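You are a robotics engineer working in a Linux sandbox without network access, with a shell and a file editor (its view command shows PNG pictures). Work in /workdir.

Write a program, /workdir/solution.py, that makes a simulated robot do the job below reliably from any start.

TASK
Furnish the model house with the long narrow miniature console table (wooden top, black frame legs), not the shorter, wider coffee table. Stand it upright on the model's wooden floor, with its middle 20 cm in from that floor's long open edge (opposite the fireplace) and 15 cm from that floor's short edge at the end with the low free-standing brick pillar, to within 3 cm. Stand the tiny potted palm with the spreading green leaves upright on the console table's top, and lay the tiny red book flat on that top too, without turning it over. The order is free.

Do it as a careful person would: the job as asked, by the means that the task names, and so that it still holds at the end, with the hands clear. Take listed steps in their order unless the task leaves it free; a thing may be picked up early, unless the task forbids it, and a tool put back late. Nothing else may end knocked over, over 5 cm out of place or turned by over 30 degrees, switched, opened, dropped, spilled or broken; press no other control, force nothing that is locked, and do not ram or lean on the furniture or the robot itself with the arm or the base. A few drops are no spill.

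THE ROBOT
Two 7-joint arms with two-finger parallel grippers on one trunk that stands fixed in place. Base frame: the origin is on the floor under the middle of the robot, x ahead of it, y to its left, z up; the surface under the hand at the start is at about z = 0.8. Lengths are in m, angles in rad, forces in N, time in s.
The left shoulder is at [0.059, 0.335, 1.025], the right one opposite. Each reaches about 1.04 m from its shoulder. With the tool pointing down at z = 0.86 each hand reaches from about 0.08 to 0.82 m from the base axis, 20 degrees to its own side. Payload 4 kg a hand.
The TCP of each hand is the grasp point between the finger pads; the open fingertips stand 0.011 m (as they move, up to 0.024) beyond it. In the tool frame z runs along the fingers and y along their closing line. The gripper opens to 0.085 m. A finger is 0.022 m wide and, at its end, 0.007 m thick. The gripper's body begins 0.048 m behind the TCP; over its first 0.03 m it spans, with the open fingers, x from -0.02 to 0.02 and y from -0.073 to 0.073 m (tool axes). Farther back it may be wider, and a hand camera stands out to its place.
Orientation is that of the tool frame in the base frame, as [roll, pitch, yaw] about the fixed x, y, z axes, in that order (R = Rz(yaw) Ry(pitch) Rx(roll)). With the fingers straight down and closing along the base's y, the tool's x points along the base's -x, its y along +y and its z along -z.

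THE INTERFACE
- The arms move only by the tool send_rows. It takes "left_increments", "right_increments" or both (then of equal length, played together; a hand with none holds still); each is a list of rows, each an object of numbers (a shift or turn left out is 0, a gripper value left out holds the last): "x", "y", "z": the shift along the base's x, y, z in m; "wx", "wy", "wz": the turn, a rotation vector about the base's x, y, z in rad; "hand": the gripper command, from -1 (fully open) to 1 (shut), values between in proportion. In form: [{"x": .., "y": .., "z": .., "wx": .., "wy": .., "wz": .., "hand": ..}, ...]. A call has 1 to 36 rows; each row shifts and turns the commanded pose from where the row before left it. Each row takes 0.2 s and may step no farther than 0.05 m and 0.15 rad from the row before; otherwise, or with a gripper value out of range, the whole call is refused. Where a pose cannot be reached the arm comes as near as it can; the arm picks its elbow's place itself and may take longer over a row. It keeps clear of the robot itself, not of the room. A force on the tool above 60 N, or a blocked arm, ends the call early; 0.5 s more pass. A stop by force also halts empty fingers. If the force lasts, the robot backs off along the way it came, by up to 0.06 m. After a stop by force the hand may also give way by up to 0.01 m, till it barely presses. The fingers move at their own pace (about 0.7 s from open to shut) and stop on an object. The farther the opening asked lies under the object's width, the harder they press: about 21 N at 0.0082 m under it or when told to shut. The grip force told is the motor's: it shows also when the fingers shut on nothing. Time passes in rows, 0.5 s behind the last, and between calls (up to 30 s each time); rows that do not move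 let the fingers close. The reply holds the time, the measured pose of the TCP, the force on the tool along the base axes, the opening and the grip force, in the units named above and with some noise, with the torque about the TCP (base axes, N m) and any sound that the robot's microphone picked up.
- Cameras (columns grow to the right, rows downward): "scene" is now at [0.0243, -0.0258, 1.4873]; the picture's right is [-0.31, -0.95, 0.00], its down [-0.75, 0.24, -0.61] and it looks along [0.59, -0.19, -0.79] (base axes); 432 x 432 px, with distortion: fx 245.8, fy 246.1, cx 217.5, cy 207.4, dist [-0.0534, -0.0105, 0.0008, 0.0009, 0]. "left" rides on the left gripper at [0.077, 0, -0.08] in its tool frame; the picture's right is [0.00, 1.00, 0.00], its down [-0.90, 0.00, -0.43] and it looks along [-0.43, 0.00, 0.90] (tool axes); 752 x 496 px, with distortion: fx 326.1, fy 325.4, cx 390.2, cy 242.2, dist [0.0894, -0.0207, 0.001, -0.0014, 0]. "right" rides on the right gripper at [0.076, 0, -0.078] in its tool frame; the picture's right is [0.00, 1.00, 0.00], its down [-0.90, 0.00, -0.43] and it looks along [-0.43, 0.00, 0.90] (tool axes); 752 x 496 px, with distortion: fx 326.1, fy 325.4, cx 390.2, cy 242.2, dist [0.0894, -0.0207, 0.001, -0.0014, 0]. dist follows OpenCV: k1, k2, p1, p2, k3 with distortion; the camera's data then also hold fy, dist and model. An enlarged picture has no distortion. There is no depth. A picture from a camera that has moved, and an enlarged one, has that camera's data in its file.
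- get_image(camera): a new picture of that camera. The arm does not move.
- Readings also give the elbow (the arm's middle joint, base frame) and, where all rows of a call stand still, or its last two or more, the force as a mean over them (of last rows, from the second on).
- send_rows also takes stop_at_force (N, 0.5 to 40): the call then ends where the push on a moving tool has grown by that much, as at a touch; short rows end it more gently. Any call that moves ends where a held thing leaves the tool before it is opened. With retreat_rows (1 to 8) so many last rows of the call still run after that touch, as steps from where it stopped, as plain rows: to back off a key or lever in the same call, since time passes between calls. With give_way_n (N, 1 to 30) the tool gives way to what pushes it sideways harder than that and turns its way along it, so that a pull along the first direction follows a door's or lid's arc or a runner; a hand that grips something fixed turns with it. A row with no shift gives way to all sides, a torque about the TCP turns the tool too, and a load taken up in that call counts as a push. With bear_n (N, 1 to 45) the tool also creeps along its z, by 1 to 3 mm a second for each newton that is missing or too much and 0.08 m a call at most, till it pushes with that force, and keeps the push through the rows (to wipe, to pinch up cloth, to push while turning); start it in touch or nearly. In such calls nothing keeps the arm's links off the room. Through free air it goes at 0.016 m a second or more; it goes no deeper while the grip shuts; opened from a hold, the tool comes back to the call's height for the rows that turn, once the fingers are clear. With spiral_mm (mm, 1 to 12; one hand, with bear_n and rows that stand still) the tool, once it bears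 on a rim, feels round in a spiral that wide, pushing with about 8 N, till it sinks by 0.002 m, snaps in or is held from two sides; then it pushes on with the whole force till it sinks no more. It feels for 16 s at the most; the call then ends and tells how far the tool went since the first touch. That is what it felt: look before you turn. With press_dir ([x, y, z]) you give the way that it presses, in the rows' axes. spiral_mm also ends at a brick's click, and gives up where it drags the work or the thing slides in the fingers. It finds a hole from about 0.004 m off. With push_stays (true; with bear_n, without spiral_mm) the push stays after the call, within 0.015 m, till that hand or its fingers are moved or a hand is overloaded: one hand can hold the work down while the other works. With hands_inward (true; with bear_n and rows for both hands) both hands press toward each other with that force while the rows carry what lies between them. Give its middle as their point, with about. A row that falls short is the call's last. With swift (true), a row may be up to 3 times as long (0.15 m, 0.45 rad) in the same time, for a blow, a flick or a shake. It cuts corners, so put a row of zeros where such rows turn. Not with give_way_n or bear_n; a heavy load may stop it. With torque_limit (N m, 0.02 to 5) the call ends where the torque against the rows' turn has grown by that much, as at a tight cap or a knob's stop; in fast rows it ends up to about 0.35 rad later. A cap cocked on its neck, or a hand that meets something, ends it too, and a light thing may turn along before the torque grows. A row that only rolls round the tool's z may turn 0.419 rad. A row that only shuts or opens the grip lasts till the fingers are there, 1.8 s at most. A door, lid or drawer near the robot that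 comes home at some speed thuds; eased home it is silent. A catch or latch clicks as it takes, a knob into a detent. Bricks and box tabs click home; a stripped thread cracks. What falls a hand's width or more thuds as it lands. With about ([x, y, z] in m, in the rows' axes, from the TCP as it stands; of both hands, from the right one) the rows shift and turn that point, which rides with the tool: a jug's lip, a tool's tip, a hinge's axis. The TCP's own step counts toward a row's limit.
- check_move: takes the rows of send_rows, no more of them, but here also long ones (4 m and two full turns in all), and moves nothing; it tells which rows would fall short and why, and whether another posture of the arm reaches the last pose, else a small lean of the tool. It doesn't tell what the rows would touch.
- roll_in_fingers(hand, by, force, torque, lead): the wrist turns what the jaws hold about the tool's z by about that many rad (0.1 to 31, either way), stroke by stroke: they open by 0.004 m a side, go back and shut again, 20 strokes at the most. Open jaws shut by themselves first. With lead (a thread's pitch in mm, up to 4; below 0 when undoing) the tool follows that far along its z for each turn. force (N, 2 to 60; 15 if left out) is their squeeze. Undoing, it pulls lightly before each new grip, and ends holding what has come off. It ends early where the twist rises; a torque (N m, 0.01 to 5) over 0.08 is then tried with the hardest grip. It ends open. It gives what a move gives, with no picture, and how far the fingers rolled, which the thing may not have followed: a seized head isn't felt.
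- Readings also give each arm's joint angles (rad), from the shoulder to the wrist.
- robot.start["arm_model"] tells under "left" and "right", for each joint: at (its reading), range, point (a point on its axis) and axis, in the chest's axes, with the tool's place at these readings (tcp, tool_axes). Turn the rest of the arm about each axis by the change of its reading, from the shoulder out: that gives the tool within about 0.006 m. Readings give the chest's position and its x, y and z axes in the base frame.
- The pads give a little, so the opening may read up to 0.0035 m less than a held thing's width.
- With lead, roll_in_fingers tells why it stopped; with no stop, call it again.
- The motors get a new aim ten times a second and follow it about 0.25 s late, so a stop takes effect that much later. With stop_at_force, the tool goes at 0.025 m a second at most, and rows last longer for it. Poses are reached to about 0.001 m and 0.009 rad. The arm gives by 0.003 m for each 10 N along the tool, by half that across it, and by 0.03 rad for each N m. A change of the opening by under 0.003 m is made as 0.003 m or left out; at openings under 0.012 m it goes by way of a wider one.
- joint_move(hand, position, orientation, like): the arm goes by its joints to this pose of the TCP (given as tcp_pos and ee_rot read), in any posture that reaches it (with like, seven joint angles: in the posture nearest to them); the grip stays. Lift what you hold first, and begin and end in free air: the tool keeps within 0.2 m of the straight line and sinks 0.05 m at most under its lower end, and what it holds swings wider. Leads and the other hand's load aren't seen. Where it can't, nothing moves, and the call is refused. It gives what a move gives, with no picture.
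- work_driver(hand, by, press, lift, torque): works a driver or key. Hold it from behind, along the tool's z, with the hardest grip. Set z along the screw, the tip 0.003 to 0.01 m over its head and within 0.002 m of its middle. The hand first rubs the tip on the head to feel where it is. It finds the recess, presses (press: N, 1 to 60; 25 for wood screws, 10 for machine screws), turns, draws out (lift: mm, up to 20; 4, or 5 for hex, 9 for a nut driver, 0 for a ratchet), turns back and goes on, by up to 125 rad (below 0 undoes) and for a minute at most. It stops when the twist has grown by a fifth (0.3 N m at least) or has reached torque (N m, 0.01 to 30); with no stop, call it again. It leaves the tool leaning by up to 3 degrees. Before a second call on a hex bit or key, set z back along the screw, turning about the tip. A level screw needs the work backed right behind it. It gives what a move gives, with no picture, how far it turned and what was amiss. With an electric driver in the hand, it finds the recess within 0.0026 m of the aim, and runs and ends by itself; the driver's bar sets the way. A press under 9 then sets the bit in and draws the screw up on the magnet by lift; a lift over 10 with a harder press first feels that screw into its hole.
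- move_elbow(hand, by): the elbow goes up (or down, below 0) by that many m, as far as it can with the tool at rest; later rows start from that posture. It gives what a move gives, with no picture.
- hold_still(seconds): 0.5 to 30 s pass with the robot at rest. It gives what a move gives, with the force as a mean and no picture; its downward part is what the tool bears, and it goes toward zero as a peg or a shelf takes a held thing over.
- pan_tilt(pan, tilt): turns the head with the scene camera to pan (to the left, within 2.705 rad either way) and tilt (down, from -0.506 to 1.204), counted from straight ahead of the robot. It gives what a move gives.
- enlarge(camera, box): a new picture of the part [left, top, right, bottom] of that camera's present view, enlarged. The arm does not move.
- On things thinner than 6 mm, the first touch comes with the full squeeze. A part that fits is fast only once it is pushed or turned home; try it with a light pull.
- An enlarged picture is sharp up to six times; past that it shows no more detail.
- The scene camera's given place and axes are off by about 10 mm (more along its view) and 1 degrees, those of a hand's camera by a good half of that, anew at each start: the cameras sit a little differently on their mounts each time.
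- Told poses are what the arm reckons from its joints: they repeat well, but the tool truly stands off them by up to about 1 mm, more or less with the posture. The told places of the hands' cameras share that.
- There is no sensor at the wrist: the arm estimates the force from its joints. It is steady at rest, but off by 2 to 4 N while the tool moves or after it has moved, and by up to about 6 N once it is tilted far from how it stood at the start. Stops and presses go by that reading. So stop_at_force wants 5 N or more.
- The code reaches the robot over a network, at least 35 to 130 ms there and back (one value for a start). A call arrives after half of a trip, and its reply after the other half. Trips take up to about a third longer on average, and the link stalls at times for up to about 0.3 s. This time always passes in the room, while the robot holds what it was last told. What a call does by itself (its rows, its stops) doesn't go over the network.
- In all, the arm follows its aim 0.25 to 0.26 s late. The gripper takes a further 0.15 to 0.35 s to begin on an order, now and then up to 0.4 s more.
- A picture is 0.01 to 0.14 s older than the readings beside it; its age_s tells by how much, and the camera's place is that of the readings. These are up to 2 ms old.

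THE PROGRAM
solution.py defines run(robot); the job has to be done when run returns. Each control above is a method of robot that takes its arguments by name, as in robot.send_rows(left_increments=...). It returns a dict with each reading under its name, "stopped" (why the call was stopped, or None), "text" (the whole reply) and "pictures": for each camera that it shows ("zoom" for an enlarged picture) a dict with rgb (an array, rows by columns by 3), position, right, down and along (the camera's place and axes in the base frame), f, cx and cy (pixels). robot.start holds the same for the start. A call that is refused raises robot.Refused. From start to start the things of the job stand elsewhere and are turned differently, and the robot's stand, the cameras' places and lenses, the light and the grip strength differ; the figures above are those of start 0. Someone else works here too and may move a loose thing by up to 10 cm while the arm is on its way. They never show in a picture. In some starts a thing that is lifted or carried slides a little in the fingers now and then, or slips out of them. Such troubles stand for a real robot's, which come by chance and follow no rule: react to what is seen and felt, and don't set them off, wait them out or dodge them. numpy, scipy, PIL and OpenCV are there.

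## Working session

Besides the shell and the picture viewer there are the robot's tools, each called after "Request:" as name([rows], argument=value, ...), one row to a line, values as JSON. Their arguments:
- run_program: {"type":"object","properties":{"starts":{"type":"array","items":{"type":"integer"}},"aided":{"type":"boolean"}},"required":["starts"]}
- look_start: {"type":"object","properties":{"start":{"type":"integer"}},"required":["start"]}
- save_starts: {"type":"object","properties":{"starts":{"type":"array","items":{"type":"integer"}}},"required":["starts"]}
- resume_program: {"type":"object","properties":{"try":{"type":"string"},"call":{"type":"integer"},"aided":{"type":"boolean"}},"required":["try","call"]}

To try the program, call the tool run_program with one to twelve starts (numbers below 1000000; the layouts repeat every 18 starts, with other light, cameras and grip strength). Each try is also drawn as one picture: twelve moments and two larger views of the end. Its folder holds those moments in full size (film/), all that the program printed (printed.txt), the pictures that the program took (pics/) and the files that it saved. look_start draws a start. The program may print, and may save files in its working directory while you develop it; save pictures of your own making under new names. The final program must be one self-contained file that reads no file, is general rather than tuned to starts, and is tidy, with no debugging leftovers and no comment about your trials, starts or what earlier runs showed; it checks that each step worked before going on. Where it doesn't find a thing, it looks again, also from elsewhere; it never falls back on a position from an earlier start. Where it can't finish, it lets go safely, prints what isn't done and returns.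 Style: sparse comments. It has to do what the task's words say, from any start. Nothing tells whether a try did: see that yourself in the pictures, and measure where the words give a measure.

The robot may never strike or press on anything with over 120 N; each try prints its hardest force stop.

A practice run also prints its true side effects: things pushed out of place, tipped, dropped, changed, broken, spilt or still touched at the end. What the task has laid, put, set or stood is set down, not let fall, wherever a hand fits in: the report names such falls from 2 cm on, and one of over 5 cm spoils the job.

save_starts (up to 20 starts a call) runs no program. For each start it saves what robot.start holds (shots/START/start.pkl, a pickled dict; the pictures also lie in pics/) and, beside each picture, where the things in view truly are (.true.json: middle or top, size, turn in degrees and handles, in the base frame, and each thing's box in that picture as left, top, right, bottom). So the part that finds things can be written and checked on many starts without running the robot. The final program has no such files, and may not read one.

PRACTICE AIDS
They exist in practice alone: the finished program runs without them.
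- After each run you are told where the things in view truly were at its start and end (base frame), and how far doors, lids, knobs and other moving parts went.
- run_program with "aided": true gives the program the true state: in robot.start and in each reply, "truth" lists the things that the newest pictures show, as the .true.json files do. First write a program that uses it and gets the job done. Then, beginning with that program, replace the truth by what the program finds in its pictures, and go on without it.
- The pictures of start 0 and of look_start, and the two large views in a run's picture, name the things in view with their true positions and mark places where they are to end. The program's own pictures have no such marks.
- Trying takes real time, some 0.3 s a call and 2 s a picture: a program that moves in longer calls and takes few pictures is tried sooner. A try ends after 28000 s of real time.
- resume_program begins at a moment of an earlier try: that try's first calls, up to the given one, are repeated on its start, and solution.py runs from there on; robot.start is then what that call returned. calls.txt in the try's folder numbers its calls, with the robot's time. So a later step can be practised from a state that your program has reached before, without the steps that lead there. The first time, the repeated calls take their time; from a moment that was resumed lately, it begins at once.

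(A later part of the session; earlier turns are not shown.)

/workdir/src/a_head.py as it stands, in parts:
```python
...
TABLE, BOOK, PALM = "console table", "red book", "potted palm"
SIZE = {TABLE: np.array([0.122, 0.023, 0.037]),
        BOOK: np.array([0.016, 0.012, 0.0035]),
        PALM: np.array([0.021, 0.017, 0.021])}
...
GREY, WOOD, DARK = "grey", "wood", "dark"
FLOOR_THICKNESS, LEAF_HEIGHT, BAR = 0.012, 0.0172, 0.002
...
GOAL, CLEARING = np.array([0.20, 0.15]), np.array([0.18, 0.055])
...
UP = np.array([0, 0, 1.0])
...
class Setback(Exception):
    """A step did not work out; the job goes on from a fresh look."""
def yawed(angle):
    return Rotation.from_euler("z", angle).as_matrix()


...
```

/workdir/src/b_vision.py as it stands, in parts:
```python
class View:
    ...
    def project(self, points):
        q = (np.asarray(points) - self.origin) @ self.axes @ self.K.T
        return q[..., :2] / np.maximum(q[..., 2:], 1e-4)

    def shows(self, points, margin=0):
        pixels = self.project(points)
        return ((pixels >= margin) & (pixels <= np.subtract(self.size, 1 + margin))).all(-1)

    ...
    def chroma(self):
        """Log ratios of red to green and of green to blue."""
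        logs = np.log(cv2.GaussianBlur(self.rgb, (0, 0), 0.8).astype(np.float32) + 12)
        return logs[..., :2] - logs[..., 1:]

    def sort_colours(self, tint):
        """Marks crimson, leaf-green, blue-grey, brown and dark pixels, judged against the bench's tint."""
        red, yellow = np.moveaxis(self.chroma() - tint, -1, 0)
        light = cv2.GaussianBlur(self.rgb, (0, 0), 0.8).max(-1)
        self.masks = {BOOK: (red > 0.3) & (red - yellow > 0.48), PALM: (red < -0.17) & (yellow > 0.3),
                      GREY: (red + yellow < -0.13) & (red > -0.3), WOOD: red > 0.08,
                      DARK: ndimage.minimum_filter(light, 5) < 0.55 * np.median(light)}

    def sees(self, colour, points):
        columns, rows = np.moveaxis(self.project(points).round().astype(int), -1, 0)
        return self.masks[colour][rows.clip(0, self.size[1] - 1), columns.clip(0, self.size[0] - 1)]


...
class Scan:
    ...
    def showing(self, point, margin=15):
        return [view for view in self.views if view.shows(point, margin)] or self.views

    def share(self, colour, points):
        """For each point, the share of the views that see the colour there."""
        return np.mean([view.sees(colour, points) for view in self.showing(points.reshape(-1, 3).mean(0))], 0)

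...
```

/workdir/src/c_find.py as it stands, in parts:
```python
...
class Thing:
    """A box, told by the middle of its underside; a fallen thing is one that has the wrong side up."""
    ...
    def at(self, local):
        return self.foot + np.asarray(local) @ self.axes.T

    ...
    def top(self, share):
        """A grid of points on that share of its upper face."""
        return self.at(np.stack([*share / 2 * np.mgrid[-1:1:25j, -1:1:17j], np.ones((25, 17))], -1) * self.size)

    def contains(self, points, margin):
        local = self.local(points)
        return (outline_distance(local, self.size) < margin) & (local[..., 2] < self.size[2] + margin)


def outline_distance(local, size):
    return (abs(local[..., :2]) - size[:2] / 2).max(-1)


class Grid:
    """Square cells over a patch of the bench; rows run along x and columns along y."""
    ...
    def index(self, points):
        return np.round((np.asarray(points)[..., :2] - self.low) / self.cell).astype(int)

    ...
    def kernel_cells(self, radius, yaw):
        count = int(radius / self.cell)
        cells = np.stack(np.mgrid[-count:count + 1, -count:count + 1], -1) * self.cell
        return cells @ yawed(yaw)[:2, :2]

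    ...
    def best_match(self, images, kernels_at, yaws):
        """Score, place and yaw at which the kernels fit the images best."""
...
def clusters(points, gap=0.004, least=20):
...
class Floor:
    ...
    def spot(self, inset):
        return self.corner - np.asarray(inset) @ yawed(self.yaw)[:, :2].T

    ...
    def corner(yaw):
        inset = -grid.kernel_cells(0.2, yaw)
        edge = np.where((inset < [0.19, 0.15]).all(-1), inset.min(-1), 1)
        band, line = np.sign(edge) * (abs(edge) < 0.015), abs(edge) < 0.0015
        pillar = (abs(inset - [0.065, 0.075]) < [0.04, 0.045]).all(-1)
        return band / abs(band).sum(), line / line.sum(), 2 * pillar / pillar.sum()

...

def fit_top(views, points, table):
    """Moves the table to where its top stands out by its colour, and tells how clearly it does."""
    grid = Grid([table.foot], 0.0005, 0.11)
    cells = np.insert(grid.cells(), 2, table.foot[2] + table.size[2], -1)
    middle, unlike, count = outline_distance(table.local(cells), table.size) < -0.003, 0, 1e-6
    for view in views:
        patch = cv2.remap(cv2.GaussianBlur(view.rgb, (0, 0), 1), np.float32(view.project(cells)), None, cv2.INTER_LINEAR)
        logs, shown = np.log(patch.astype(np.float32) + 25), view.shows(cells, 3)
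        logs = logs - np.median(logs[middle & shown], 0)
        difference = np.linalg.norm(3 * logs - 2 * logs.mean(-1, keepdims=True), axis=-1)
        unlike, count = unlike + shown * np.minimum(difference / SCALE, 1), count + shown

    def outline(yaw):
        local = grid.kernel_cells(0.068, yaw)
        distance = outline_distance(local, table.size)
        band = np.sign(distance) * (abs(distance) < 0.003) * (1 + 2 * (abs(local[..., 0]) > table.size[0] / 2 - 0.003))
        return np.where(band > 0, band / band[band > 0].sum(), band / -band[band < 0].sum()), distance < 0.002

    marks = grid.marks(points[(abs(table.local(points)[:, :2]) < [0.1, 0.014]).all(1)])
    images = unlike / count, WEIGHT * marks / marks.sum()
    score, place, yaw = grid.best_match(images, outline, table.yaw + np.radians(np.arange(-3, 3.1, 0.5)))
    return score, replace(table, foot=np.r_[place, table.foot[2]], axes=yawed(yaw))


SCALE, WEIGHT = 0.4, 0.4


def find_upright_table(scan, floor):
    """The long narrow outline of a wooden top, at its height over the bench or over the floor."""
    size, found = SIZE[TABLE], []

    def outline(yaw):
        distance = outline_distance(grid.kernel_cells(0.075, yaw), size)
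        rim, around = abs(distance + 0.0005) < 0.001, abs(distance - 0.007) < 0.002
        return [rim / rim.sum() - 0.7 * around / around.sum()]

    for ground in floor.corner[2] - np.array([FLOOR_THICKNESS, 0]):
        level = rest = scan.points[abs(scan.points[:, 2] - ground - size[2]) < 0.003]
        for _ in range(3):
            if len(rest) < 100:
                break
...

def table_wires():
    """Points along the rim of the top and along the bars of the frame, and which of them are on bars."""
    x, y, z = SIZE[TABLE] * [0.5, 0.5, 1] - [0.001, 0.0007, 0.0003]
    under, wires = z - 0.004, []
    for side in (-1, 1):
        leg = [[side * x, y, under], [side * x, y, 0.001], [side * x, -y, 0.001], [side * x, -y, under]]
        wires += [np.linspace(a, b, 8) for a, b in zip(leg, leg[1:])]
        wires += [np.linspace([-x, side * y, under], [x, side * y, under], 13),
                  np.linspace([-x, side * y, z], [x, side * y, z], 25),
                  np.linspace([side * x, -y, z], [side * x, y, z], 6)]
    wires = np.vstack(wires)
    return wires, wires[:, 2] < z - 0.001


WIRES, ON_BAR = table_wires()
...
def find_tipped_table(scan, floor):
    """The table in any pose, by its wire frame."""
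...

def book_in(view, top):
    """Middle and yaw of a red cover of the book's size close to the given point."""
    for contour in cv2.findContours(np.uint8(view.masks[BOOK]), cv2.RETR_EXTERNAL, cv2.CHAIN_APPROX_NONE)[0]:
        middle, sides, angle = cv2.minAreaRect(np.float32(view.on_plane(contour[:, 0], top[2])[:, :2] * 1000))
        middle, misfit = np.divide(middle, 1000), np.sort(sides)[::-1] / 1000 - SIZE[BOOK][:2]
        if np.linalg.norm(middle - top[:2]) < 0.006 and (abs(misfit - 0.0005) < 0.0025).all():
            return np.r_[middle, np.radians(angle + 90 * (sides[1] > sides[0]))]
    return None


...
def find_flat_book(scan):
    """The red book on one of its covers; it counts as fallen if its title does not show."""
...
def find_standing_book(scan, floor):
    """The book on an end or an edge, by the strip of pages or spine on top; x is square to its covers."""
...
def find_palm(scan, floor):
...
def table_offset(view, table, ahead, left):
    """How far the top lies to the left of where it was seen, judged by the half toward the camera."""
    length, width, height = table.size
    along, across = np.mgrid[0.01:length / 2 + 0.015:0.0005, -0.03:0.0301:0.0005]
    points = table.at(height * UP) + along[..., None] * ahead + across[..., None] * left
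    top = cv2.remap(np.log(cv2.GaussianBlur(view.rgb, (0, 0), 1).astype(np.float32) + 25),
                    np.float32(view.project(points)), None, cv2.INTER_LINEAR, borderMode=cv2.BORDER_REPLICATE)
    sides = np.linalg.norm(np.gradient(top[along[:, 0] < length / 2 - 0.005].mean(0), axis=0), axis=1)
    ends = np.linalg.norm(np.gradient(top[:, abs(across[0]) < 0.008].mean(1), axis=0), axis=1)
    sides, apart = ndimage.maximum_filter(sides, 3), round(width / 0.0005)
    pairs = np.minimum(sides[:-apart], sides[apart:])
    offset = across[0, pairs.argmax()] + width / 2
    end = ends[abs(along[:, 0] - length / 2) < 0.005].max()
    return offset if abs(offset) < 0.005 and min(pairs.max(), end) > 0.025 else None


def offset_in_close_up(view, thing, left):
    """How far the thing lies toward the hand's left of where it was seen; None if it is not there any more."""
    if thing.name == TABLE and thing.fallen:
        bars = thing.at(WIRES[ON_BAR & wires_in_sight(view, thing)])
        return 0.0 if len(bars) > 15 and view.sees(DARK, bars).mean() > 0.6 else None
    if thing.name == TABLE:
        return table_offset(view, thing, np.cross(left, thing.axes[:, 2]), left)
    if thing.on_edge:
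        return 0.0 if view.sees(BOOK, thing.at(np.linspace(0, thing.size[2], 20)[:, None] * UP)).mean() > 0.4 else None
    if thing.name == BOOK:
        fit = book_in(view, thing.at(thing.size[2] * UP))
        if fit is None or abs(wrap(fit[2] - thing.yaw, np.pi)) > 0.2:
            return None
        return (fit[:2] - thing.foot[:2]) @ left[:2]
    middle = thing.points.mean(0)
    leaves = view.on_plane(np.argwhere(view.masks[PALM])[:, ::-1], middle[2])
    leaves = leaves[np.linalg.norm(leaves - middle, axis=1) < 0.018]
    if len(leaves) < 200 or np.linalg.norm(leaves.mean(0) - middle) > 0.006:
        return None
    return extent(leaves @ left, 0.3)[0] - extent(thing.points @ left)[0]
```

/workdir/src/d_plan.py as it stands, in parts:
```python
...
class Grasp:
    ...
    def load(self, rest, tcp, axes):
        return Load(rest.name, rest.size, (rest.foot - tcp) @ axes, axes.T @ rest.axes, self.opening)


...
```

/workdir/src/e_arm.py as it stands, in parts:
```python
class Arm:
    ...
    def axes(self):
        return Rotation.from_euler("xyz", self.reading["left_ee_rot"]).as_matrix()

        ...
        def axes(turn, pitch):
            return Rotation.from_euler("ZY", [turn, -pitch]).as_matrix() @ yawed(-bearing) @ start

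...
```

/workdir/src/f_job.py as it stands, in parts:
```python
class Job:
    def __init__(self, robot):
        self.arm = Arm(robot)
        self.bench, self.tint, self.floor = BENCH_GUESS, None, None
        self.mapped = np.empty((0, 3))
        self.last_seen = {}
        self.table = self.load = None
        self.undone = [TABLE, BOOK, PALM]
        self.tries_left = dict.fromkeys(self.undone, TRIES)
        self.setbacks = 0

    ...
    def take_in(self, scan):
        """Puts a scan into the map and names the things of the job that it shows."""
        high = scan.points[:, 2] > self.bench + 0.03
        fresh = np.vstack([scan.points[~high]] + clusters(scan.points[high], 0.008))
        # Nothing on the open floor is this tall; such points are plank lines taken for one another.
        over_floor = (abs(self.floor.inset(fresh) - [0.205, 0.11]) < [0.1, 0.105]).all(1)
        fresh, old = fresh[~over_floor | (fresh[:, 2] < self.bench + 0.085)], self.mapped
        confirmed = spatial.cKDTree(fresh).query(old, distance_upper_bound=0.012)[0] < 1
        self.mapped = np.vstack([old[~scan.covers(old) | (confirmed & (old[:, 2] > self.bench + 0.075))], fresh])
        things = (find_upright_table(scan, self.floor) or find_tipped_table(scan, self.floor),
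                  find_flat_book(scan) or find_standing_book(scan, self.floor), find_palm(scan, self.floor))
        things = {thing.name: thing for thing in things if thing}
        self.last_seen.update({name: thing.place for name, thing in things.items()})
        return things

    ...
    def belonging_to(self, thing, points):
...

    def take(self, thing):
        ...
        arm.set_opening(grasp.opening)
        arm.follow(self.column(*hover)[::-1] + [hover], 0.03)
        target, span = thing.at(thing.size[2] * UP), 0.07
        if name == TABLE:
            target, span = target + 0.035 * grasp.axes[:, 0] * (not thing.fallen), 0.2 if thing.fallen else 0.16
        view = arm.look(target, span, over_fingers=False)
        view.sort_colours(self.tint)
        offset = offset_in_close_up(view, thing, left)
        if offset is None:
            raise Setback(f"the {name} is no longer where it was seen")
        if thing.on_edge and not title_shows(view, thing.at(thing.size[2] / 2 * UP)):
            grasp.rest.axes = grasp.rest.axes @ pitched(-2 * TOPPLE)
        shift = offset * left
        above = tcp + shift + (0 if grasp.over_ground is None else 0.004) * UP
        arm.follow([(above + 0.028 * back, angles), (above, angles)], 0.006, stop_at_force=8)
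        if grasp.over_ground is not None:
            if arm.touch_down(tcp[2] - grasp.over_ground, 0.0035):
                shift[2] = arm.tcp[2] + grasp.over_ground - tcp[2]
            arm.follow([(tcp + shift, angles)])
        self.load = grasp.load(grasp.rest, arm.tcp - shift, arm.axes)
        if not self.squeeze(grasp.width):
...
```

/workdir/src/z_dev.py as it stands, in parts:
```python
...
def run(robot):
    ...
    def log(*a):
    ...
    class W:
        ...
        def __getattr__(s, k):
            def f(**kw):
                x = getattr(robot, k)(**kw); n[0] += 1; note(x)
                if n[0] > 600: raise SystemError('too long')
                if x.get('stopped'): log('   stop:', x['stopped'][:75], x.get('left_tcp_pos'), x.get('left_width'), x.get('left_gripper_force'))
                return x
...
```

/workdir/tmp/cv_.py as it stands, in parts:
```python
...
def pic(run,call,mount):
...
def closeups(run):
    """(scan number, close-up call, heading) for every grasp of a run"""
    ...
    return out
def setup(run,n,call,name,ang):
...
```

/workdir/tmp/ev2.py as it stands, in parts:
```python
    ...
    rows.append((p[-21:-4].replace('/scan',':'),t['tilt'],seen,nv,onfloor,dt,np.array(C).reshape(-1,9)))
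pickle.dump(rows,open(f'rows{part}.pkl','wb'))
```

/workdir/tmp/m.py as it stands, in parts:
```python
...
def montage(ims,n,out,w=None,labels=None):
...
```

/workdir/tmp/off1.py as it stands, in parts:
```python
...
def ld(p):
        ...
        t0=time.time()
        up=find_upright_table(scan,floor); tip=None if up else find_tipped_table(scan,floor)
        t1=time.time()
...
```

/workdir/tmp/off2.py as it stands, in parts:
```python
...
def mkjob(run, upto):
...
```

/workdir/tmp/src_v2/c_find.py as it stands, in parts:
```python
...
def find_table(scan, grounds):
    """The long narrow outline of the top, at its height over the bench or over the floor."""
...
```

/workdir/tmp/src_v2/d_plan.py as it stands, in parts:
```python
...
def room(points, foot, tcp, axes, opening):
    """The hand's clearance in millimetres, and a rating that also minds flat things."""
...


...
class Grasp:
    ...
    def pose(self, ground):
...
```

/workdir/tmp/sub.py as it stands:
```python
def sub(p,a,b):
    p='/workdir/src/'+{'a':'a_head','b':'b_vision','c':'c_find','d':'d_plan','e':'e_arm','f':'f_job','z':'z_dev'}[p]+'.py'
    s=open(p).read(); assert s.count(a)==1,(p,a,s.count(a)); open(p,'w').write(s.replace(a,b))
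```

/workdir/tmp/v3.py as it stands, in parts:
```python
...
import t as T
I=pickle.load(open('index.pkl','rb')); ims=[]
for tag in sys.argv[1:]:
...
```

```bash
cd /workdir/tmp && cat > e1.py <<'EOF'
from sub import sub
p='/workdir/src/c_find.py'; s=open(p).read()
a=s.index('def fit_top'); b=s.index('def table_wires')
s=s[:a]+'''def fit_top(views, points, table):
    """Moves the table to where its top holds the points and stands out by its colour; tells how well it does."""
    grid = Grid([table.foot], 0.0005, 0.11)
    cells = np.insert(grid.cells(), 2, table.foot[2] + table.size[2], -1)
    middle, unlike, count = outline_distance(table.local(cells), table.size) < -0.003, 0, 1e-6
    for view in views:
        logs, shown = view.logs_at(cells), view.shows(cells, 3)
        logs = logs - np.median(logs[middle], 0)
        difference = np.linalg.norm(3 * logs - 2 * logs.mean(-1, keepdims=True), axis=-1)
        unlike, count = unlike + shown * np.minimum(difference / 0.4, 1), count + shown

    def outline(yaw):
        local = grid.kernel_cells(0.068, yaw)
        distance = outline_distance(local, table.size)
        band = np.sign(distance) * (abs(distance) < 0.003) * (1 + 2 * (abs(local[..., 0]) > table.size[0] / 2 - 0.003))
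        return np.where(band > 0, band / band[band > 0].sum(), band / -band[band < 0].sum()), distance < 0.002

    marks = grid.marks(points[(abs(table.local(points)[:, :2]) < [0.1, 0.014]).all(1)])
    images = unlike / count, 0.4 * marks / marks.sum()
    score, place, yaw = grid.best_match(images, outline, table.yaw + np.radians(np.arange(-3, 3.1, 0.5)))
    return score, replace(table, foot=np.r_[place, table.foot[2]], axes=yawed(yaw))


def upright_tables(scan, floor):
    """Long narrow wooden tops at the table's height over the bench or the floor, each with its score."""
    size = SIZE[TABLE]

    def outline(yaw):
        distance = outline_distance(grid.kernel_cells(0.075, yaw), size)
        rim, around = abs(distance + 0.0005) < 0.001, abs(distance - 0.007) < 0.002
        return [rim / rim.sum() - 0.7 * around / around.sum()]

    for ground in floor.corner[2] - np.array([FLOOR_THICKNESS, 0]):
        level = rest = scan.points[abs(scan.points[:, 2] - ground - size[2]) < 0.003]
        for _ in range(3):
            if len(rest) < 100:
                break
            grid = Grid(rest, 0.002, 0.03)
            score, place, yaw = grid.best_match([grid.marks(rest)], outline, np.radians(np.arange(0, 180, 2)))
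            guess = Thing(TABLE, np.r_[place, ground], yawed(yaw), size)
            rest = rest[~guess.contains(rest, 0.006)]
            if score > 0.3 and scan.share(WOOD, guess.top(0.7)).mean() > 0.5:
                guess.foot[2] = np.median(level[guess.contains(level, 0.004), 2]) - size[2]
                clarity, table = fit_top(scan.showing(guess.at(size[2] * UP))[:6], level, guess)
                if clarity > 0.53:
                    yield score + clarity, table


'''+s[b:]
open(p,'w').write(s)
sub('c','''def book_in(''','''def find_table(scan, floor):
    """A faint top counts only if the table is not seen in some other pose."""
    score, table = max(upright_tables(scan, floor), key=lambda found: found[0], default=(0, None))
    return table if score > 1.25 else find_tipped_table(scan, floor) or table


def book_in(''')
sub('b','''    def sort_colours(''','''    def logs_at(self, points):
        """Log colours at a grid of points."""
        return np.log(cv2.remap(cv2.GaussianBlur(self.rgb, (0, 0), 1), np.float32(self.project(points)), None,
                                cv2.INTER_LINEAR, borderMode=cv2.BORDER_REPLICATE) + np.float32(25))

    def sort_colours(''')
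sub('f','''        things = (find_upright_table(scan, self.floor) or find_tipped_table(scan, self.floor),
                  find_flat_book(scan) or find_standing_book(scan, self.floor), find_palm(scan, self.floor))''','''        things = (find_table(scan, self.floor), find_flat_book(scan) or find_standing_book(scan, self.floor),
                  find_palm(scan, self.floor))''')
EOF
python3 e1.py && cat > ev.py <<'EOF'
from off1 import *
part=int(sys.argv[1]); out=[]
for p,t,seen,nv,onfloor in pickle.load(open('index.pkl','rb'))[part::2]:
    scan,truth,bench,floor,mount=ld(p); t0=time.time(); u=find_table(scan,floor); tag=p[-21:-4].replace('/scan',':')[-7:]
    e=None if u is None else np.r_[(u.at([0,0,.0185])-t['centre'])@yawed(np.radians(t['yaw']+90))*1e3,np.degrees(np.arccos(min(u.axes[2,2],1)))-t['tilt']]
    out.append((tag,round(t['tilt']),seen,nv,onfloor,e,time.time()-t0))
pickle.dump(out,open(f'rows{part}.pkl','wb'))
EOF
cat > ev3.py <<'EOF'
import pickle,numpy as np
R=pickle.load(open('rows0.pkl','rb'))+pickle.load(open('rows1.pkl','rb'))
print(len(R),'time',np.mean([r[6] for r in R]).round(2),max(r[6] for r in R))
print('missed',[r[:4] for r in R if r[5] is None and r[2]>=3][:30])
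W=[(*r[:4],r[5].round().astype(int).tolist()) for r in R if r[5] is not None and (np.linalg.norm(r[5][:3])>5 or abs(r[5][3])>5)]
print('wrong',len(W)); print([w for w in W if w[2]>=3][:30]); print([w for w in W if w[2]<3][:30])
EOF
(python3 ev.py 0 & python3 ev.py 1; wait) 2>&1 | tail -5 && python3 ev3.py
```

```text
474 time 0.96 7.150631427764893
missed [('100:154', 90, 4, 4), ('123:086', 180, 3, 4), ('110:132', 180, 4, 4)]
wrong 14
[]
[('106:085', 0, 0, 4, [26, 1, 1, 0]), ('106:117', 0, 0, 4, [28, 1, 1, 0]), ('108:156', 49, 2, 4, [-1, -13, -1, -49]), ('109:122', 0, 2, 4, [6, 0, 0, 0]), ('109:264', 0, 1, 4, [10, 0, -2, 0]), ('109:114', 0, 1, 4, [8, 0, -1, 0]), ('109:054', 0, 0, 4, [6, 0, -1, 0]), ('109:086', 0, 0, 4, [30, 0, -1, 0]), ('109:102', 0, 0, 4, [6, 1, -2, 0]), ('109:131', 0, 0, 4, [22, 0, -1, 0]), ('106:085', 0, 0, 4, [26, 1, 0, 0]), ('106:117', 0, 0, 4, [22, 1, 1, 0]), ('120:565', 0, 1, 4, [-15, -1, 0, 0]), ('120:598', 0, 1, 4, [-21, -1, 1, 0])]
```

```bash
cd /workdir/tmp && cat cv_.py && grep -n "offset\|SETBACK" ../runs/026_start122/dev.txt | head -40; grep -n "SETBACK" ../runs/026_start1{18,20,23}/dev.txt | cut -c1-150
```

```text
from off2 import *
import json
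def pic(run,call,mount):
    calls=[int(l.split()[0]) for l in open(f'/workdir/runs/{run}/calls.txt') if 'enlarge' in l]
    fs=sorted(glob.glob(f'/workdir/runs/{run}/pics/*_zoom.png'),key=lambda s:int(os.path.basename(s).split('_')[0]))
    f=fs[calls.index(call)]; j=json.load(open(f[:-3]+'json')); j['rgb']=cv2.imread(f)[...,::-1]
    return View(j,mount)
def closeups(run):
    """(scan number, close-up call, heading) for every grasp of a run"""
    L=open(f'/workdir/runs/{run}/dev.txt').read().split('\n'); out=[]
    for a,b in zip(L,L[1:]):
        if ' grasp ' in a and ' offset ' in b:
            nums=re.findall(r'\[([^\]]*)\]',a)
            out.append((int(a.split()[0][1:]),int(b.split()[0][1:]),a.split()[3],np.array(eval(nums[1])),b.split()[2]))
    return out
def setup(run,n,call,name,ang):
    scan,truth,bench,floor,mount=ld(f'/workdir/runs/{run}/scan{n:03d}.pkl')
    th={'table':lambda:find_upright_table(scan,floor) or find_tipped_table(scan,floor),'book':lambda:find_flat_book(scan) or find_standing_book(scan,floor),'palm':lambda:find_palm(scan,floor)}[name]()
    v=pic(run,call,mount); v.sort_colours(scan.tint); return th,v,-tool_axes(ang)[:,1]
if __name__=='__main__':
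    ims=[];lab=[]
    for run,ns in (('026_start122',(140,182,287)),('026_start123',(219,240)),('026_start120',(274,))):
        for n,call,name,ang,off in closeups(run):
            if n in ns:
                th,v,left=setup(run,n,call,name,ang); im=v.rgb[...,::-1].copy()
                W=WIRES[wires_in_sight(v,th)]
                for u in v.project(th.at(W)): cv2.circle(im,tuple(np.int32(u)),2,(0,255,0),-1)
                ims.append(im); lab.append(f'{run[-3:]} {call} {off[:6]}')
    montage(ims,3,'a.png',400,lab)
7:#60 offset None
8:#60 SETBACK in take the console table is no longer where it was seen
14:#89 offset -0.0019999999999999983
23:#116 offset -0.0019999999999999983
32:#143 offset None
33:#143 SETBACK in take the console table is no longer where it was seen
38:#164 offset None
39:#164 SETBACK in take the console table is no longer where it was seen
44:#185 offset None
45:#185 SETBACK in take the console table is no longer where it was seen
50:#206 offset None
51:#206 SETBACK in take the console table is no longer where it was seen
56:#227 offset None
57:#227 SETBACK in take the console table is no longer where it was seen
62:#248 offset None
63:#248 SETBACK in take the console table is no longer where it was seen
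68:#269 offset None
69:#269 SETBACK in take the console table is no longer where it was seen
74:#290 offset -0.0009999999999999974
84:#325 offset 0.0
../runs/026_start120/dev.txt:8:#60 SETBACK in take the console table is no longer where it was seen
../runs/026_start120/dev.txt:44:#277 SETBACK in take the console table is no longer where it was seen
../runs/026_start120/dev.txt:63:#332 SETBACK in take the fingers missed the red book
../runs/026_start120/dev.txt:71:#360 SETBACK in take the fingers missed the red book
../runs/026_start123/dev.txt:8:#60 SETBACK in take the console table is no longer where it was seen
../runs/026_start123/dev.txt:49:#222 SETBACK in take the console table is no longer where it was seen
../runs/026_start123/dev.txt:55:#243 SETBACK in take the console table is no longer where it was seen
../runs/026_start123/dev.txt:61:#264 SETBACK in take the console table is no longer where it was seen
```

```bash
cd /workdir/tmp && cat > e1.py <<'EOF'
from sub import sub
sub('c','''    top = cv2.remap(np.log(cv2.GaussianBlur(view.rgb, (0, 0), 1).astype(np.float32) + 25),
                    np.float32(view.project(points)), None, cv2.INTER_LINEAR, borderMode=cv2.BORDER_REPLICATE)
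''','''    top = view.logs_at(points)
''')
sub('c','''    end = ends[abs(along[:, 0] - length / 2) < 0.005].max()
    return offset if abs(offset) < 0.005 and min(pairs.max(), end) > 0.025 else None
''','''    at_end = abs(along[:, 0] - length / 2) < 0.007
    end_missing = ends[at_end].max() < 0.025 and view.shows(points[at_end, points.shape[1] // 2]).all()
    return None if end_missing or abs(offset) > 0.005 or pairs.max() < 0.025 else offset
''')
sub('c','''        return 0.0 if len(bars) > 15 and view.sees(DARK, bars).mean() > 0.6 else None
''','''        shifts = np.mgrid[-2:3, -2:3, 0:1].reshape(3, -1).T * 0.001
        return 0.0 if len(bars) > 15 and view.sees(DARK, bars + shifts[:, None]).mean(1).max() > 0.55 else None
''')
sub('f','''        if offset is None:
            raise Setback(f"the {name} is no longer where it was seen")
''','''        # A close-up that fails again, where a fresh scan has shown the thing again, is itself at fault.
        if offset is None and np.linalg.norm(thing.place - self.doubted) > 0.004:
            self.doubted = thing.place
            raise Setback(f"the {name} is no longer where it was seen")
''')
sub('f','shift = offset * left','shift = (offset or 0) * left')
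sub('f','''        self.last_seen = {}
''','''        self.last_seen, self.doubted = {}, np.zeros(3)
''')
sub('z','n[0] > 600','n[0] > 1500')
EOF
python3 e1.py; sed -i 's/find_upright_table(scan,floor) or find_tipped_table(scan,floor)/find_table(scan,floor)/' cv_.py; grep -n "find_upright" *.py | cut -c1-60; sed -i 's/up=find_upright_table(scan,floor); tip=None if up else find_tipped_table(scan,floor)/up=find_table(scan,floor); tip=None/' off1.py; cat off2.py
cat > cv2_.py <<'EOF'
from cv_ import *
for run in sorted(glob.glob('/workdir/runs/02[2-6]*')):
    run=os.path.basename(run); s=''
    for n,call,name,ang,off in closeups(run):
        if name!='table': continue
        try: th,v,left=setup(run,n,call,name,ang)
        except Exception as e: s+=' E'; continue
        if th is None: s+=' ?'; continue
        o=offset_in_close_up(v,th,left); s+=' %d%s:%s>%s'%(call,'!'*int(th.fallen),'N' if off=='None' else '%.1f'%(float(off)*1e3),'N' if o is None else '%.1f'%(o*1e3))
    print(run[-3:],s)
EOF
python3 cv2_.py
```

```text
ev2.py:6:    scan,truth,bench,floor,mount=ld(p); T.DEBUG.cle
off1.py:15:        up=find_upright_table(scan,floor); tip=No
v3.py:6:    scan,truth,bench,floor,mount=ld(p); T.DEBUG.clea
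from off1 import *
class FakeArm:
    pass
def mkjob(run, upto):
    fs=sorted(glob.glob(f'/workdir/runs/{run}/scan*.pkl'),key=lambda s:int(re.findall(r'scan(\d+)',s)[0]))
    job=Job.__new__(Job); job.mapped=np.empty((0,3)); job.last_seen={}; job.table=job.load=None; job.floor=None
    for p in fs:
        n=int(re.findall(r'scan(\d+)',p)[0])
        if n>upto: break
        scan,truth,bench,floor,mount=ld(p)
        job.bench,job.tint,job.floor=bench,scan.tint,floor or find_floor(scan,bench)
        things=job.take_in(scan)
    return job,things,truth
def show(job,thing):
    t0=time.time(); cloud=job.cloud; cl=cloud[~job.belonging_to(thing,cloud)]
    g=plan_grasp(thing,cl,job.floor)
    print(thing.name,'fallen',thing.fallen,'place',thing.place.round(3),'inset',job.floor.inset(thing.place).round(3),'tips',g.tips.round(4),'ang',tool_angles(g.axes,g.tcp).round(2),'w',round(g.width,4),'op',round(g.opening,4),'left',g.turns_left,'rate %.1f'%Room(cl,job.floor,thing.place).rate(g.tcp,g.axes,g.opening),'%.1fs'%(time.time()-t0))
    job.load=g.load(g.rest,g.tcp,g.axes); job.mapped=job.mapped[~job.belonging_to(thing,job.mapped)]
    t0=time.time()
    if not thing.fallen: opts,seq=job.places_for(thing.name),()
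    else:
        opts=job.clearing(); seq=[t.load(g.rest,t.tcp,t.axes) for t in turning_grasps(thing) if t.turns_left==g.turns_left-1]
    foot,yaw=plan_placing(job.load,opts,job.cloud,job.floor,seq)
    tcp,axes=job.load.tool_pose(foot,yaw)
    print('   place inset',job.floor.inset(foot).round(3),'yaw %.2f'%yaw,'tcp',tcp.round(4),'ang',tool_angles(axes,tcp).round(2),'nseq',len(seq),'%.1fs'%(time.time()-t0))
    t0=time.time()
    way=plan_carry(job.load,(g.tcp,tool_angles(g.axes,g.tcp)),(tcp,tool_angles(axes,tcp)),job.cloud,job.floor.ground_at)
    p=np.array([w[0]+tool_axes(w[1])@job.load.foot for w in way]); print('   way',len(p),'z',((p[::2,2]-.8)*1e3).round().astype(int),'%.1fs'%(time.time()-t0))
    # resulting thing
    R=yawed(yaw)@g.rest.axes.T
    new=replace(thing,foot=foot+R@(thing.foot-g.rest.foot),axes=R@thing.axes,points=None if thing.points is None else foot+(thing.points-g.rest.foot)@R.T)
    new.fallen=g.turns_left>0
    print('   result axes z',new.axes[:,2].round(2),'place',new.place.round(4))
    return new
if __name__=='__main__':
    for a in sys.argv[1:]:
        run,upto,name=a.split(':'); name={'t':TABLE,'b':BOOK,'p':PALM}[name]
        job,things,truth=mkjob(run,int(upto)); print('==',a)
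        if name!=TABLE:
            job.table=Thing(TABLE,job.floor.spot(GOAL),yawed(job.floor.yaw),SIZE[TABLE])
        th=things[name]
        try:
            for k in range(4):
                was=th.fallen; th=show(job,th)
                if not was or (name!=TABLE and not th.fallen): break
        except Setback as e: print('  SETBACK',e)
108  57!:0.0>0.0 E E E 187!:0.0>N 217:0.0>N
109 
109 
106 
115  60:0.0>0.0
116  60:0.0>0.0
117  60:N>N 89:-1.5>-0.5
118  60:0.0>0.5 95:0.5>0.0 124:0.0>0.0
119  60:-0.5>-0.5
120  60:N>N 89!:0.0>0.0 277:N>-0.5 298:0.0>-1.5
121  60:N>2.5 89:-1.5>0.0 118:1.0>0.0 369:0.5>0.0
122  60:N>N 89:-2.0>-1.0 116:-2.0>-1.0 143:N>0.0 164:N>-0.5 185:N>0.0 206:N>0.0 227:N>0.0 248:N>0.0 269:N>-0.5 290:-1.0>0.0 325!:0.0>0.0
123  60:N>N 135!:0.0>0.0 164!:0.0>0.0 192!:0.0>0.0 222!:N>0.0 243!:N>0.0 264!:N>0.0 285!:0.0>0.0 312!:0.0>0.0 342:0.0>-0.5
124  60:0.0>0.0
```

```bash
cd /workdir/tmp && sed -n 4,14p ../runs/026_start121/dev.txt | cut -c1-260; cat > v4.py <<'EOF'
from cv_ import *
ims=[];lab=[]
for run,cs in (('026_start121',(60,89)),('026_start122',(60,143))):
    for n,call,name,ang,off in closeups(run):
        if call in cs:
            th,v,left=setup(run,n,call,name,ang); im=v.rgb[...,::-1].copy()
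            for u in v.project(th.at(WIRES[~ON_BAR])): cv2.circle(im,tuple(np.int32(u)),2,(0,255,0),-1)
            ims.append(im); lab.append(f'{run[-3:]} {call} {off[:6]}')
montage(ims,4,'a.png',350,lab)
EOF
python3 v4.py
```

```text
#49 undone ['console table', 'red book', 'potted palm']
#57 scan 4 ('table', [0.5875, 0.039, 0.7988], 2, 0, ([0.588, 0.039, 0.818], 92.0, 0)) (' book', [0.5848, 0.219, 0.7996], 7, 0, ([0.585, 0.22, 0.802], 97.0, 0)) (' palm', [0.6999, 0.0916, 0.8005], 132, 0, ([0.7, 0.093, 0.811], 161.0, 0))
#57 grasp console table [0.5875, 0.039, 0.8438] [0.0359, -0.0, 0.0] 0.023 0.033 left 0 rate 14.0
#60 offset None
#60 SETBACK in take the console table is no longer where it was seen
#70 scan 4
#70 undone ['console table', 'red book', 'potted palm']
#78 scan 4 ('table', [0.5946, 0.0973, 0.7986], 1, 0, ([0.595, 0.094, 0.818], 93.0, 0)) (' book', [0.5848, 0.2193, 0.7988], 7, 0, ([0.585, 0.22, 0.802], 97.0, 0)) (' palm', [0.6999, 0.0926, 0.7999], 172, 0, ([0.7, 0.093, 0.811], 161.0, 0))
#86 scan 4 ('table', [0.5942, 0.0953, 0.7995], 3, 0, ([0.595, 0.094, 0.818], 93.0, 0)) (' book', [0.5847, 0.2196, 0.799], 7, 0, ([0.585, 0.22, 0.802], 97.0, 0))
#86 grasp console table [0.5782, 0.0945, 0.8467] [0.0498, 0.3, 0.0] 0.023 0.029 left 0 rate 11.2
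#89 offset -0.0014999999999999979
```

View /workdir/tmp/a.png

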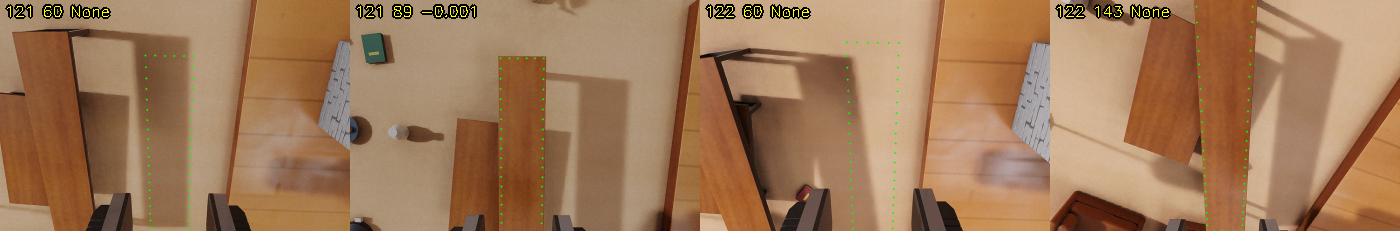

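```bash
cd /workdir/tmp && cat > e1.py <<'EOF'
from sub import sub
sub('c','''    return None if end_missing or abs(offset) > 0.005 or pairs.max() < 0.025 else offset
''','''    wooden = view.sees(WOOD, points[(along < length / 2) & (abs(across - offset) < width / 2)]).mean() > 0.6
    return offset if wooden and not end_missing and abs(offset) < 0.005 and pairs.max() > 0.025 else None
''')
EOF
python3 e1.py; python3 cv2_.py | tail -10; grep -n "no room" -B8 -A6 ../runs/026_start118/dev.txt | cut -c1-220
```

```text
115  60:0.0>0.0
116  60:0.0>0.0
117  60:N>N 89:-1.5>-0.5
118  60:0.0>0.5 95:0.5>0.0 124:0.0>0.0
119  60:-0.5>-0.5
120  60:N>N 89!:0.0>0.0 277:N>-0.5 298:0.0>-1.5
121  60:N>2.5 89:-1.5>0.0 118:1.0>0.0 369:0.5>0.0
122  60:N>N 89:-2.0>-1.0 116:-2.0>-1.0 143:N>0.0 164:N>-0.5 185:N>0.0 206:N>0.0 227:N>0.0 248:N>0.0 269:N>-0.5 290:-1.0>0.0 325!:0.0>0.0
123  60:N>N 135!:0.0>0.0 164!:0.0>0.0 192!:0.0>0.0 222!:N>0.0 243!:N>0.0 264!:N>0.0 285!:0.0>0.0 312!:0.0>0.0 342:0.0>-0.5
124  60:0.0>0.0
```

```bash
cd /workdir/tmp && cat > cv3_.py <<'EOF'
from cv_ import *
for run in sorted(glob.glob('/workdir/runs/026*')):
    run=os.path.basename(run); s=''
    for n,call,name,ang,off in closeups(run)[:5]:
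        if name!='table': continue
        scan,truth,bench,floor,mount=ld(f'/workdir/runs/{run}/scan{n:03d}.pkl'); th=find_table(scan,floor)
        if th.fallen: continue
        v=pic(run,call,mount); P=th.top(.7).reshape(-1,3)
        def c(v):
            u=v.project(P[v.shows(P)]).round().astype(int); return np.median(v.chroma()[u[:,1],u[:,0]]-scan.tint,0)
        s+=' %d:%s/%s'%(call,c(v).round(2).tolist(),c(scan.views[0]).round(2).tolist())
    print(run[-3:],re.sub(r'(\.\d\d)\d+',r'\1',s))
EOF
python3 cv3_.py
```

```text
115  60:[0.34, 0.40]/[0.33, 0.38]
116  60:[0.36, 0.36]/[0.34, 0.37]
117  60:[0.10, 0.05]/[0.36, 0.34] 89:[0.31, 0.27]/[0.34, 0.33]
118  60:[0.31, 0.46]/[0.28, 0.44] 95:[0.33, 0.46]/[0.31, 0.43] 124:[0.34, 0.46]/[0.31, 0.43]
119  60:[0.33, 0.5]/[0.31, 0.47]
120  60:[-0.00, -0.01]/[0.30, 0.38] 277:[0.37, 0.40]/[0.31, 0.37] 298:[0.37, 0.40]/[0.31, 0.40]
121  60:[0.11, 0.10]/[0.31, 0.40] 89:[0.34, 0.38]/[0.31, 0.37] 118:[0.36, 0.36]/[0.34, 0.37]
122  60:[0.00, 0.00]/[0.34, 0.36] 89:[0.34, 0.37]/[0.31, 0.34] 116:[0.34, 0.37]/[0.33, 0.37] 143:[0.34, 0.34]/[0.33, 0.36] 164:[0.34, 0.34]/[0.31, 0.34]
123  60:[0.0, 0.00]/[0.33, 0.46]
124  60:[0.28, 0.49]/[0.27, 0.44]
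```

```bash
cd /workdir/tmp && sed -i 's/WOOD: red > 0.08/WOOD: red > 0.17/' ../src/b_vision.py && python3 cv2_.py | tail -5; (python3 ev.py 0 & python3 ev.py 1; wait) 2>&1 | tail -5 && python3 ev3.py | head -4; cat ../runs/026_start118/printed.txt | head; grep -n "SETBACK" -B6 -A8 ../runs/026_start118/dev.txt | cut -c1-220 | head -60
```

```text
120  60:N>N 89!:0.0>0.0 277:N>-0.5 298:0.0>-1.5
121  60:N>N 89:-1.5>0.0 118:1.0>0.0 369:0.5>0.0
122  60:N>N 89:-2.0>-1.0 116:-2.0>-1.0 143:N>0.0 164:N>-0.5 185:N>0.0 206:N>0.0 227:N>0.0 248:N>0.0 269:N>-0.5 290:-1.0>0.0 325!:0.0>0.0
123  60:N>N 135!:0.0>0.0 164!:0.0>0.0 192!:0.0>0.0 222!:N>0.0 243!:N>0.0 264!:N>0.0 285!:0.0>0.0 312!:0.0>0.0 342:0.0>-0.5
124  60:0.0>0.0
474 time 0.91 6.6689770221710205
missed [('100:154', 90, 4, 4), ('123:086', 180, 3, 4), ('110:132', 180, 4, 4)]
wrong 14
[]
Setback: the console table slipped out
Setback: no room to set the console table down
Done.
```

```bash
cd /workdir/tmp && sed -n 1,32p ../runs/026_start118/dev.txt | cut -c1-200; cat > q.py <<'EOF'
from off2 import *
job,things,truth=mkjob('026_start118',int(sys.argv[1]))
th=things[TABLE]; print(th.place)
gone=job.belonging_to(th,job.mapped)|job.belonging_to(th,job.mapped-0.017*UP)
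P=job.mapped[~gone]; g=job.floor.spot(GOAL)
Q=P[(np.linalg.norm((P-g)[:,:2],axis=1)<.085)&(P[:,2]>g[2]+.003)]
for c in clusters(Q,.006,1): print(len(c),((c.mean(0)-g)*1e3).round(),(np.ptp(c,axis=0)*1e3).round())
EOF
python3 q.py 92
```

```text
#41 scan 19 ('table', [0.5811, 0.0648, 0.8007], 2, 0, ([0.581, 0.063, 0.818], 92.0, 0)) (' book', [0.5879, 0.253, 0.8007], 19, 0, ([0.588, 0.253, 0.802], -72.0, 0)) (' palm', [0.6414, 0.247, 0.801], 4
#41 survey 0.8015 [0.5007, -0.1466, 0.8135] [3.6191, 0.9825, -7.3252, -11.5606, -13.216, -10.841]
#49 scan 4
#49 undone ['console table', 'red book', 'potted palm']
#57 scan 4 ('table', [0.5811, 0.0631, 0.8001], 2, 0, ([0.581, 0.063, 0.818], 92.0, 0)) (' book', [0.5878, 0.2529, 0.8005], 19, 0, ([0.588, 0.253, 0.802], -72.0, 0))
#57 grasp console table [0.5811, 0.0631, 0.8451] [0.0359, -0.0, 0.0] 0.023 0.033 left 0 rate 11.5
#60 offset 0.0
#63 picked console table [0.5818, 0.0632, 0.8452] [0.033, -0.0, 0.0016] 0.0237 16.9 ([0.581, 0.063, 0.819], 92.0, 0)
#63 place [0.5007, -0.1466, 0.8135] 0.0
#63 way 21 len 0.24 z [18, 18, 30, 30, 30, 28, 29]
#64    stop: stopped in row 13 (left hand): the held thing left the tool; the commanded  [0.5291, -0.0587, 0.8746] 0.0195 0.0
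#76 scan 4
#76 undone ['console table', 'red book', 'potted palm']
#84 scan 4 ('table', [0.5392, -0.0209, 0.8135], 0, 0, ([0.537, -0.022, 0.831], 92.0, 0))
#92 scan 4 ('table', [0.5368, -0.0229, 0.8123], 2, 0, ([0.537, -0.022, 0.831], 92.0, 0))
#92 grasp console table [0.5368, -0.0229, 0.8573] [0.0378, -0.0, 0.0] 0.023 0.033 left 0 rate 14.0
#95 offset 0.0005000000000000004
#98 picked console table [0.5369, -0.0223, 0.8578] [0.037, -0.003, -0.0036] 0.0237 19.1 ([0.537, -0.022, 0.831], 92.0, 0)
#98 place [0.5207, -0.0516, 0.8135] 5.91
#98 way 7 len 0.04 z [28, 30, 30]
#100 carried console table [0.5209, -0.0522, 0.8727] [-0.369, -0.007, -0.0006] 0.0237 18.9 ([0.52, -0.052, 0.846], 69.0, 0)
#101    stop: stopped in row 20 (left hand): the force on the tool changed by as much as  [0.5208, -0.0518, 0.8579] 0.0237 19.2
#101 touch True off -1.0
#113 scan 4 ('table', [0.5279, -0.054, 0.8125], 159, 0, ([0.521, -0.052, 0.831], 69.0, 0))
#113 undone ['console table', 'red book', 'potted palm']
#121 scan 4 ('table', [0.5209, -0.0521, 0.8136], 159, 0, ([0.521, -0.052, 0.831], 69.0, 0))
#121 grasp console table [0.5209, -0.0521, 0.8586] [-0.374, -0.0, 0.0] 0.023 0.033 left 0 rate 14.1
#124 offset 0.0
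#127 picked console table [0.5211, -0.0526, 0.8583] [-0.37, -0.005, -0.0016] 0.0237 19.3 ([0.521, -0.052, 0.831], 69.0, 0)
#127 place [0.5007, -0.1546, 0.8135] 3.14
#127 way 13 len 0.11 z [29, 30, 32, 34, 34]
#129 carried console table [0.5007, -0.1549, 0.8723] [-0.002, -0.004, -0.0046] 0.0237 19.1 ([0.5, -0.155, 0.845], 90.0, 0)
[ 0.53423512 -0.02284748  0.81233037]
1224 [  1. -81.  39.] [54.  7. 22.]
47 [ 14. -78.   4.] [34.  4.  5.]
27 [-53.   4.   6.] [4. 9. 5.]
20 [ -9. -46.   3.] [ 3. 11.  1.]
6 [-23.  52.   3.] [2. 1. 1.]
4 [-22. -44.   3.] [1. 2. 1.]
```

```bash
cd /workdir/tmp && cat > e1.py <<'EOF'
from sub import sub
sub('d','''        if rating > best[0] and Thing(load.name, foot, yawed(yaw), load.size).contains(room.points, margin).sum() < 3:
            best = rating, (foot, yaw)
''','''        if rating > best[0]:
            crowding = Thing(load.name, foot, yawed(yaw), load.size).contains(room.points, margin).sum()
            if crowding < 30 and rating - crowding / 3 > best[0]:
                best = rating - crowding / 3, (foot, yaw)
''')
sub('a','TRIES = 12','TRIES = 20')
EOF
python3 e1.py; python3 off2.py 026_start118:92:t; sed -n 50,100p ../runs/026_start120/dev.txt | cut -c1-230
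```

```text
== 026_start118:92:t
console table fallen False place [ 0.534 -0.023  0.812] inset [0.166 0.026] tips [ 0.5342 -0.0228  0.8333] ang [ 0.04 -0.    0.  ] w 0.023 op 0.033 left 0 rate 14.0 0.3s
   place inset [0.2  0.15] yaw 0.00 tcp [ 0.5007 -0.1466  0.8585] ang [ 0. -0.  0.] nseq 0 0.1s
   way 14 z [72 72 32 32 32 29 36] 0.0s
   result axes z [0. 0. 1.] place [ 0.5007 -0.1466  0.8135]
#301 picked console table [0.4901, -0.066, 0.8579] [-0.347, -0.0, 0.0016] 0.0241 21.3 ([0.49, -0.065, 0.831], -110.0, 0)
#301 place [0.4499, -0.0979, 0.8133] 3.14
#301 way 7 len 0.05 z [31, 31, 30]
#303 carried console table [0.4497, -0.0979, 0.8719] [0.007, -0.0, -0.0016] 0.0234 21.2 ([0.45, -0.098, 0.845], -89.0, 0)
#304    stop: stopped in row 19 (left hand): the force on the tool changed by as much as  [0.4502, -0.0983, 0.8578] 0.0234 20.5
#304 touch True off -0.7
#316 scan 4 ('table', [0.4564, -0.0984, 0.813], 1, 0, ([0.45, -0.098, 0.831], -89.0, 0))
#316 undone ['red book', 'potted palm']
#324 scan 4 (' book', [0.3946, 0.2525, 0.8002], 166, 0, ([0.394, 0.253, 0.802], -104.0, 0))
#324 grasp red book [0.3954, 0.2554, 0.8242] [1.321, -0.0, 0.0] 0.016 0.026 left 0 rate 10.6
#327 offset -4.3423623611614314e-05
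#329    stop: stopped in row 6 (left hand): the force on the tool changed by as much as w [0.3957, 0.2554, 0.8253] 0.0262 0.0
#329 touch True off 1.1
#332 SETBACK in take the fingers missed the red book
#344 scan 4 ('table', [0.45, -0.0991, 0.8127], 1, 0, ([0.45, -0.098, 0.831], -89.0, 0))
#344 undone ['red book', 'potted palm']
#352 scan 4 (' book', [0.3841, 0.2412, 0.7998], 166, 0, ([0.384, 0.242, 0.802], -104.0, 0))
#352 grasp red book [0.3841, 0.2412, 0.8238] [-0.2424, -0.0, 0.0] 0.012 0.018 left 0 rate 11.7
#355 offset -5.4919901697626874e-06
#357    stop: stopped in row 7 (left hand): the force on the tool changed by as much as w [0.3848, 0.2415, 0.8245] 0.0175 0.1
#357 touch True off 0.7
#360 SETBACK in take the fingers missed the red book
#372 scan 4 ('table', [0.45, -0.0993, 0.8127], 0, 0, ([0.45, -0.098, 0.831], -89.0, 0))
#372 undone ['red book', 'potted palm']
#380 scan 4 (' book', [0.373, 0.2299, 0.7999], 167, 0, ([0.372, 0.231, 0.802], -103.0, 0))
#380 grasp red book [0.3759, 0.2292, 0.8239] [-0.2302, -0.0, 0.0] 0.012 0.022 left 0 rate 14.2
#383 offset 7.234544492505313e-05
#385    stop: stopped in row 8 (left hand): the force on the tool changed by as much as w [0.3758, 0.2299, 0.8243] 0.0217 0.1
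#385 touch True off 0.4
#388 picked red book [0.3761, 0.2287, 0.8244] [-0.234, 0.0, 0.0036] 0.0115 7.7 ([0.372, 0.23, 0.802], -103.0, 0)
#388 place [0.415, -0.0996, 0.8497] 3.15
#388 way 31 len 0.41 z [12, 12, 11, 11, 45, 44, 23, 22, 23, 60, 60]
#389    stop: stopped in row 6 (left hand): the held thing left the tool; the commanded p [0.3642, 0.2036, 0.8347] 0.0077 0.1
#401 scan 4 ('table', [0.4505, -0.0986, 0.8128], 1, 0, ([0.45, -0.098, 0.831], -89.0, 0))
#401 undone ['red book', 'potted palm']
#409 scan 4 (' book', [0.3628, 0.21, 0.7993], 169, 0, ([0.362, 0.211, 0.802], -101.0, 0))
#409 grasp red book [0.3628, 0.21, 0.8233] [-0.1999, -0.0, 0.0] 0.012 0.022 left 0 rate 14.1
#412 offset -0.0002402501709321058
#414    stop: stopped in row 7 (left hand): the force on the tool changed by as much as w [0.3633, 0.2098, 0.8242] 0.022 0.0
#414 touch True off 0.9
#417 picked red book [0.3628, 0.2099, 0.8244] [-0.199, 0.002, 0.0016] 0.0115 7.0 ([0.362, 0.21, 0.802], -102.0, 0)
#417 place [0.4155, -0.0991, 0.8498] 3.15
#417 way 29 len 0.37 z [10, 10, 11, 21, 47, 39, 22, 21, 59, 59]
#419 carried red book [0.4155, -0.0993, 0.8812] [0.009, 0.002, 0.0016] 0.0115 6.9 ([0.416, -0.099, 0.858], -90.0, 0)
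#420    stop: stopped in row 12 (left hand): the force on the tool changed by as much as  [0.4155, -0.0994, 0.8737] 0.0115 7.1
#420 touch True off -0.1
#432 scan 4 ('table', [0.4502, -0.0988, 0.8132], 1, 0, ([0.45, -0.098, 0.831], -89.0, 0)) (' book', [0.4159, -0.0995, 0.8506], 0, 0, ([0.416, -0.099, 0.851], -89.0, 0))
#432 undone ['potted palm']
#440 scan 4 (' palm', [0.7064, 0.1802, 0.8001], 9, 0, ([0.706, 0.18, 0.811], -168.0, 0))
#440 grasp potted palm [0.7064, 0.1802, 0.8261] [-1.4208, -0.0, 0.0] 0.02 0.03 left 0 rate 13.8
#443 offset 0.00023817926615410379
```

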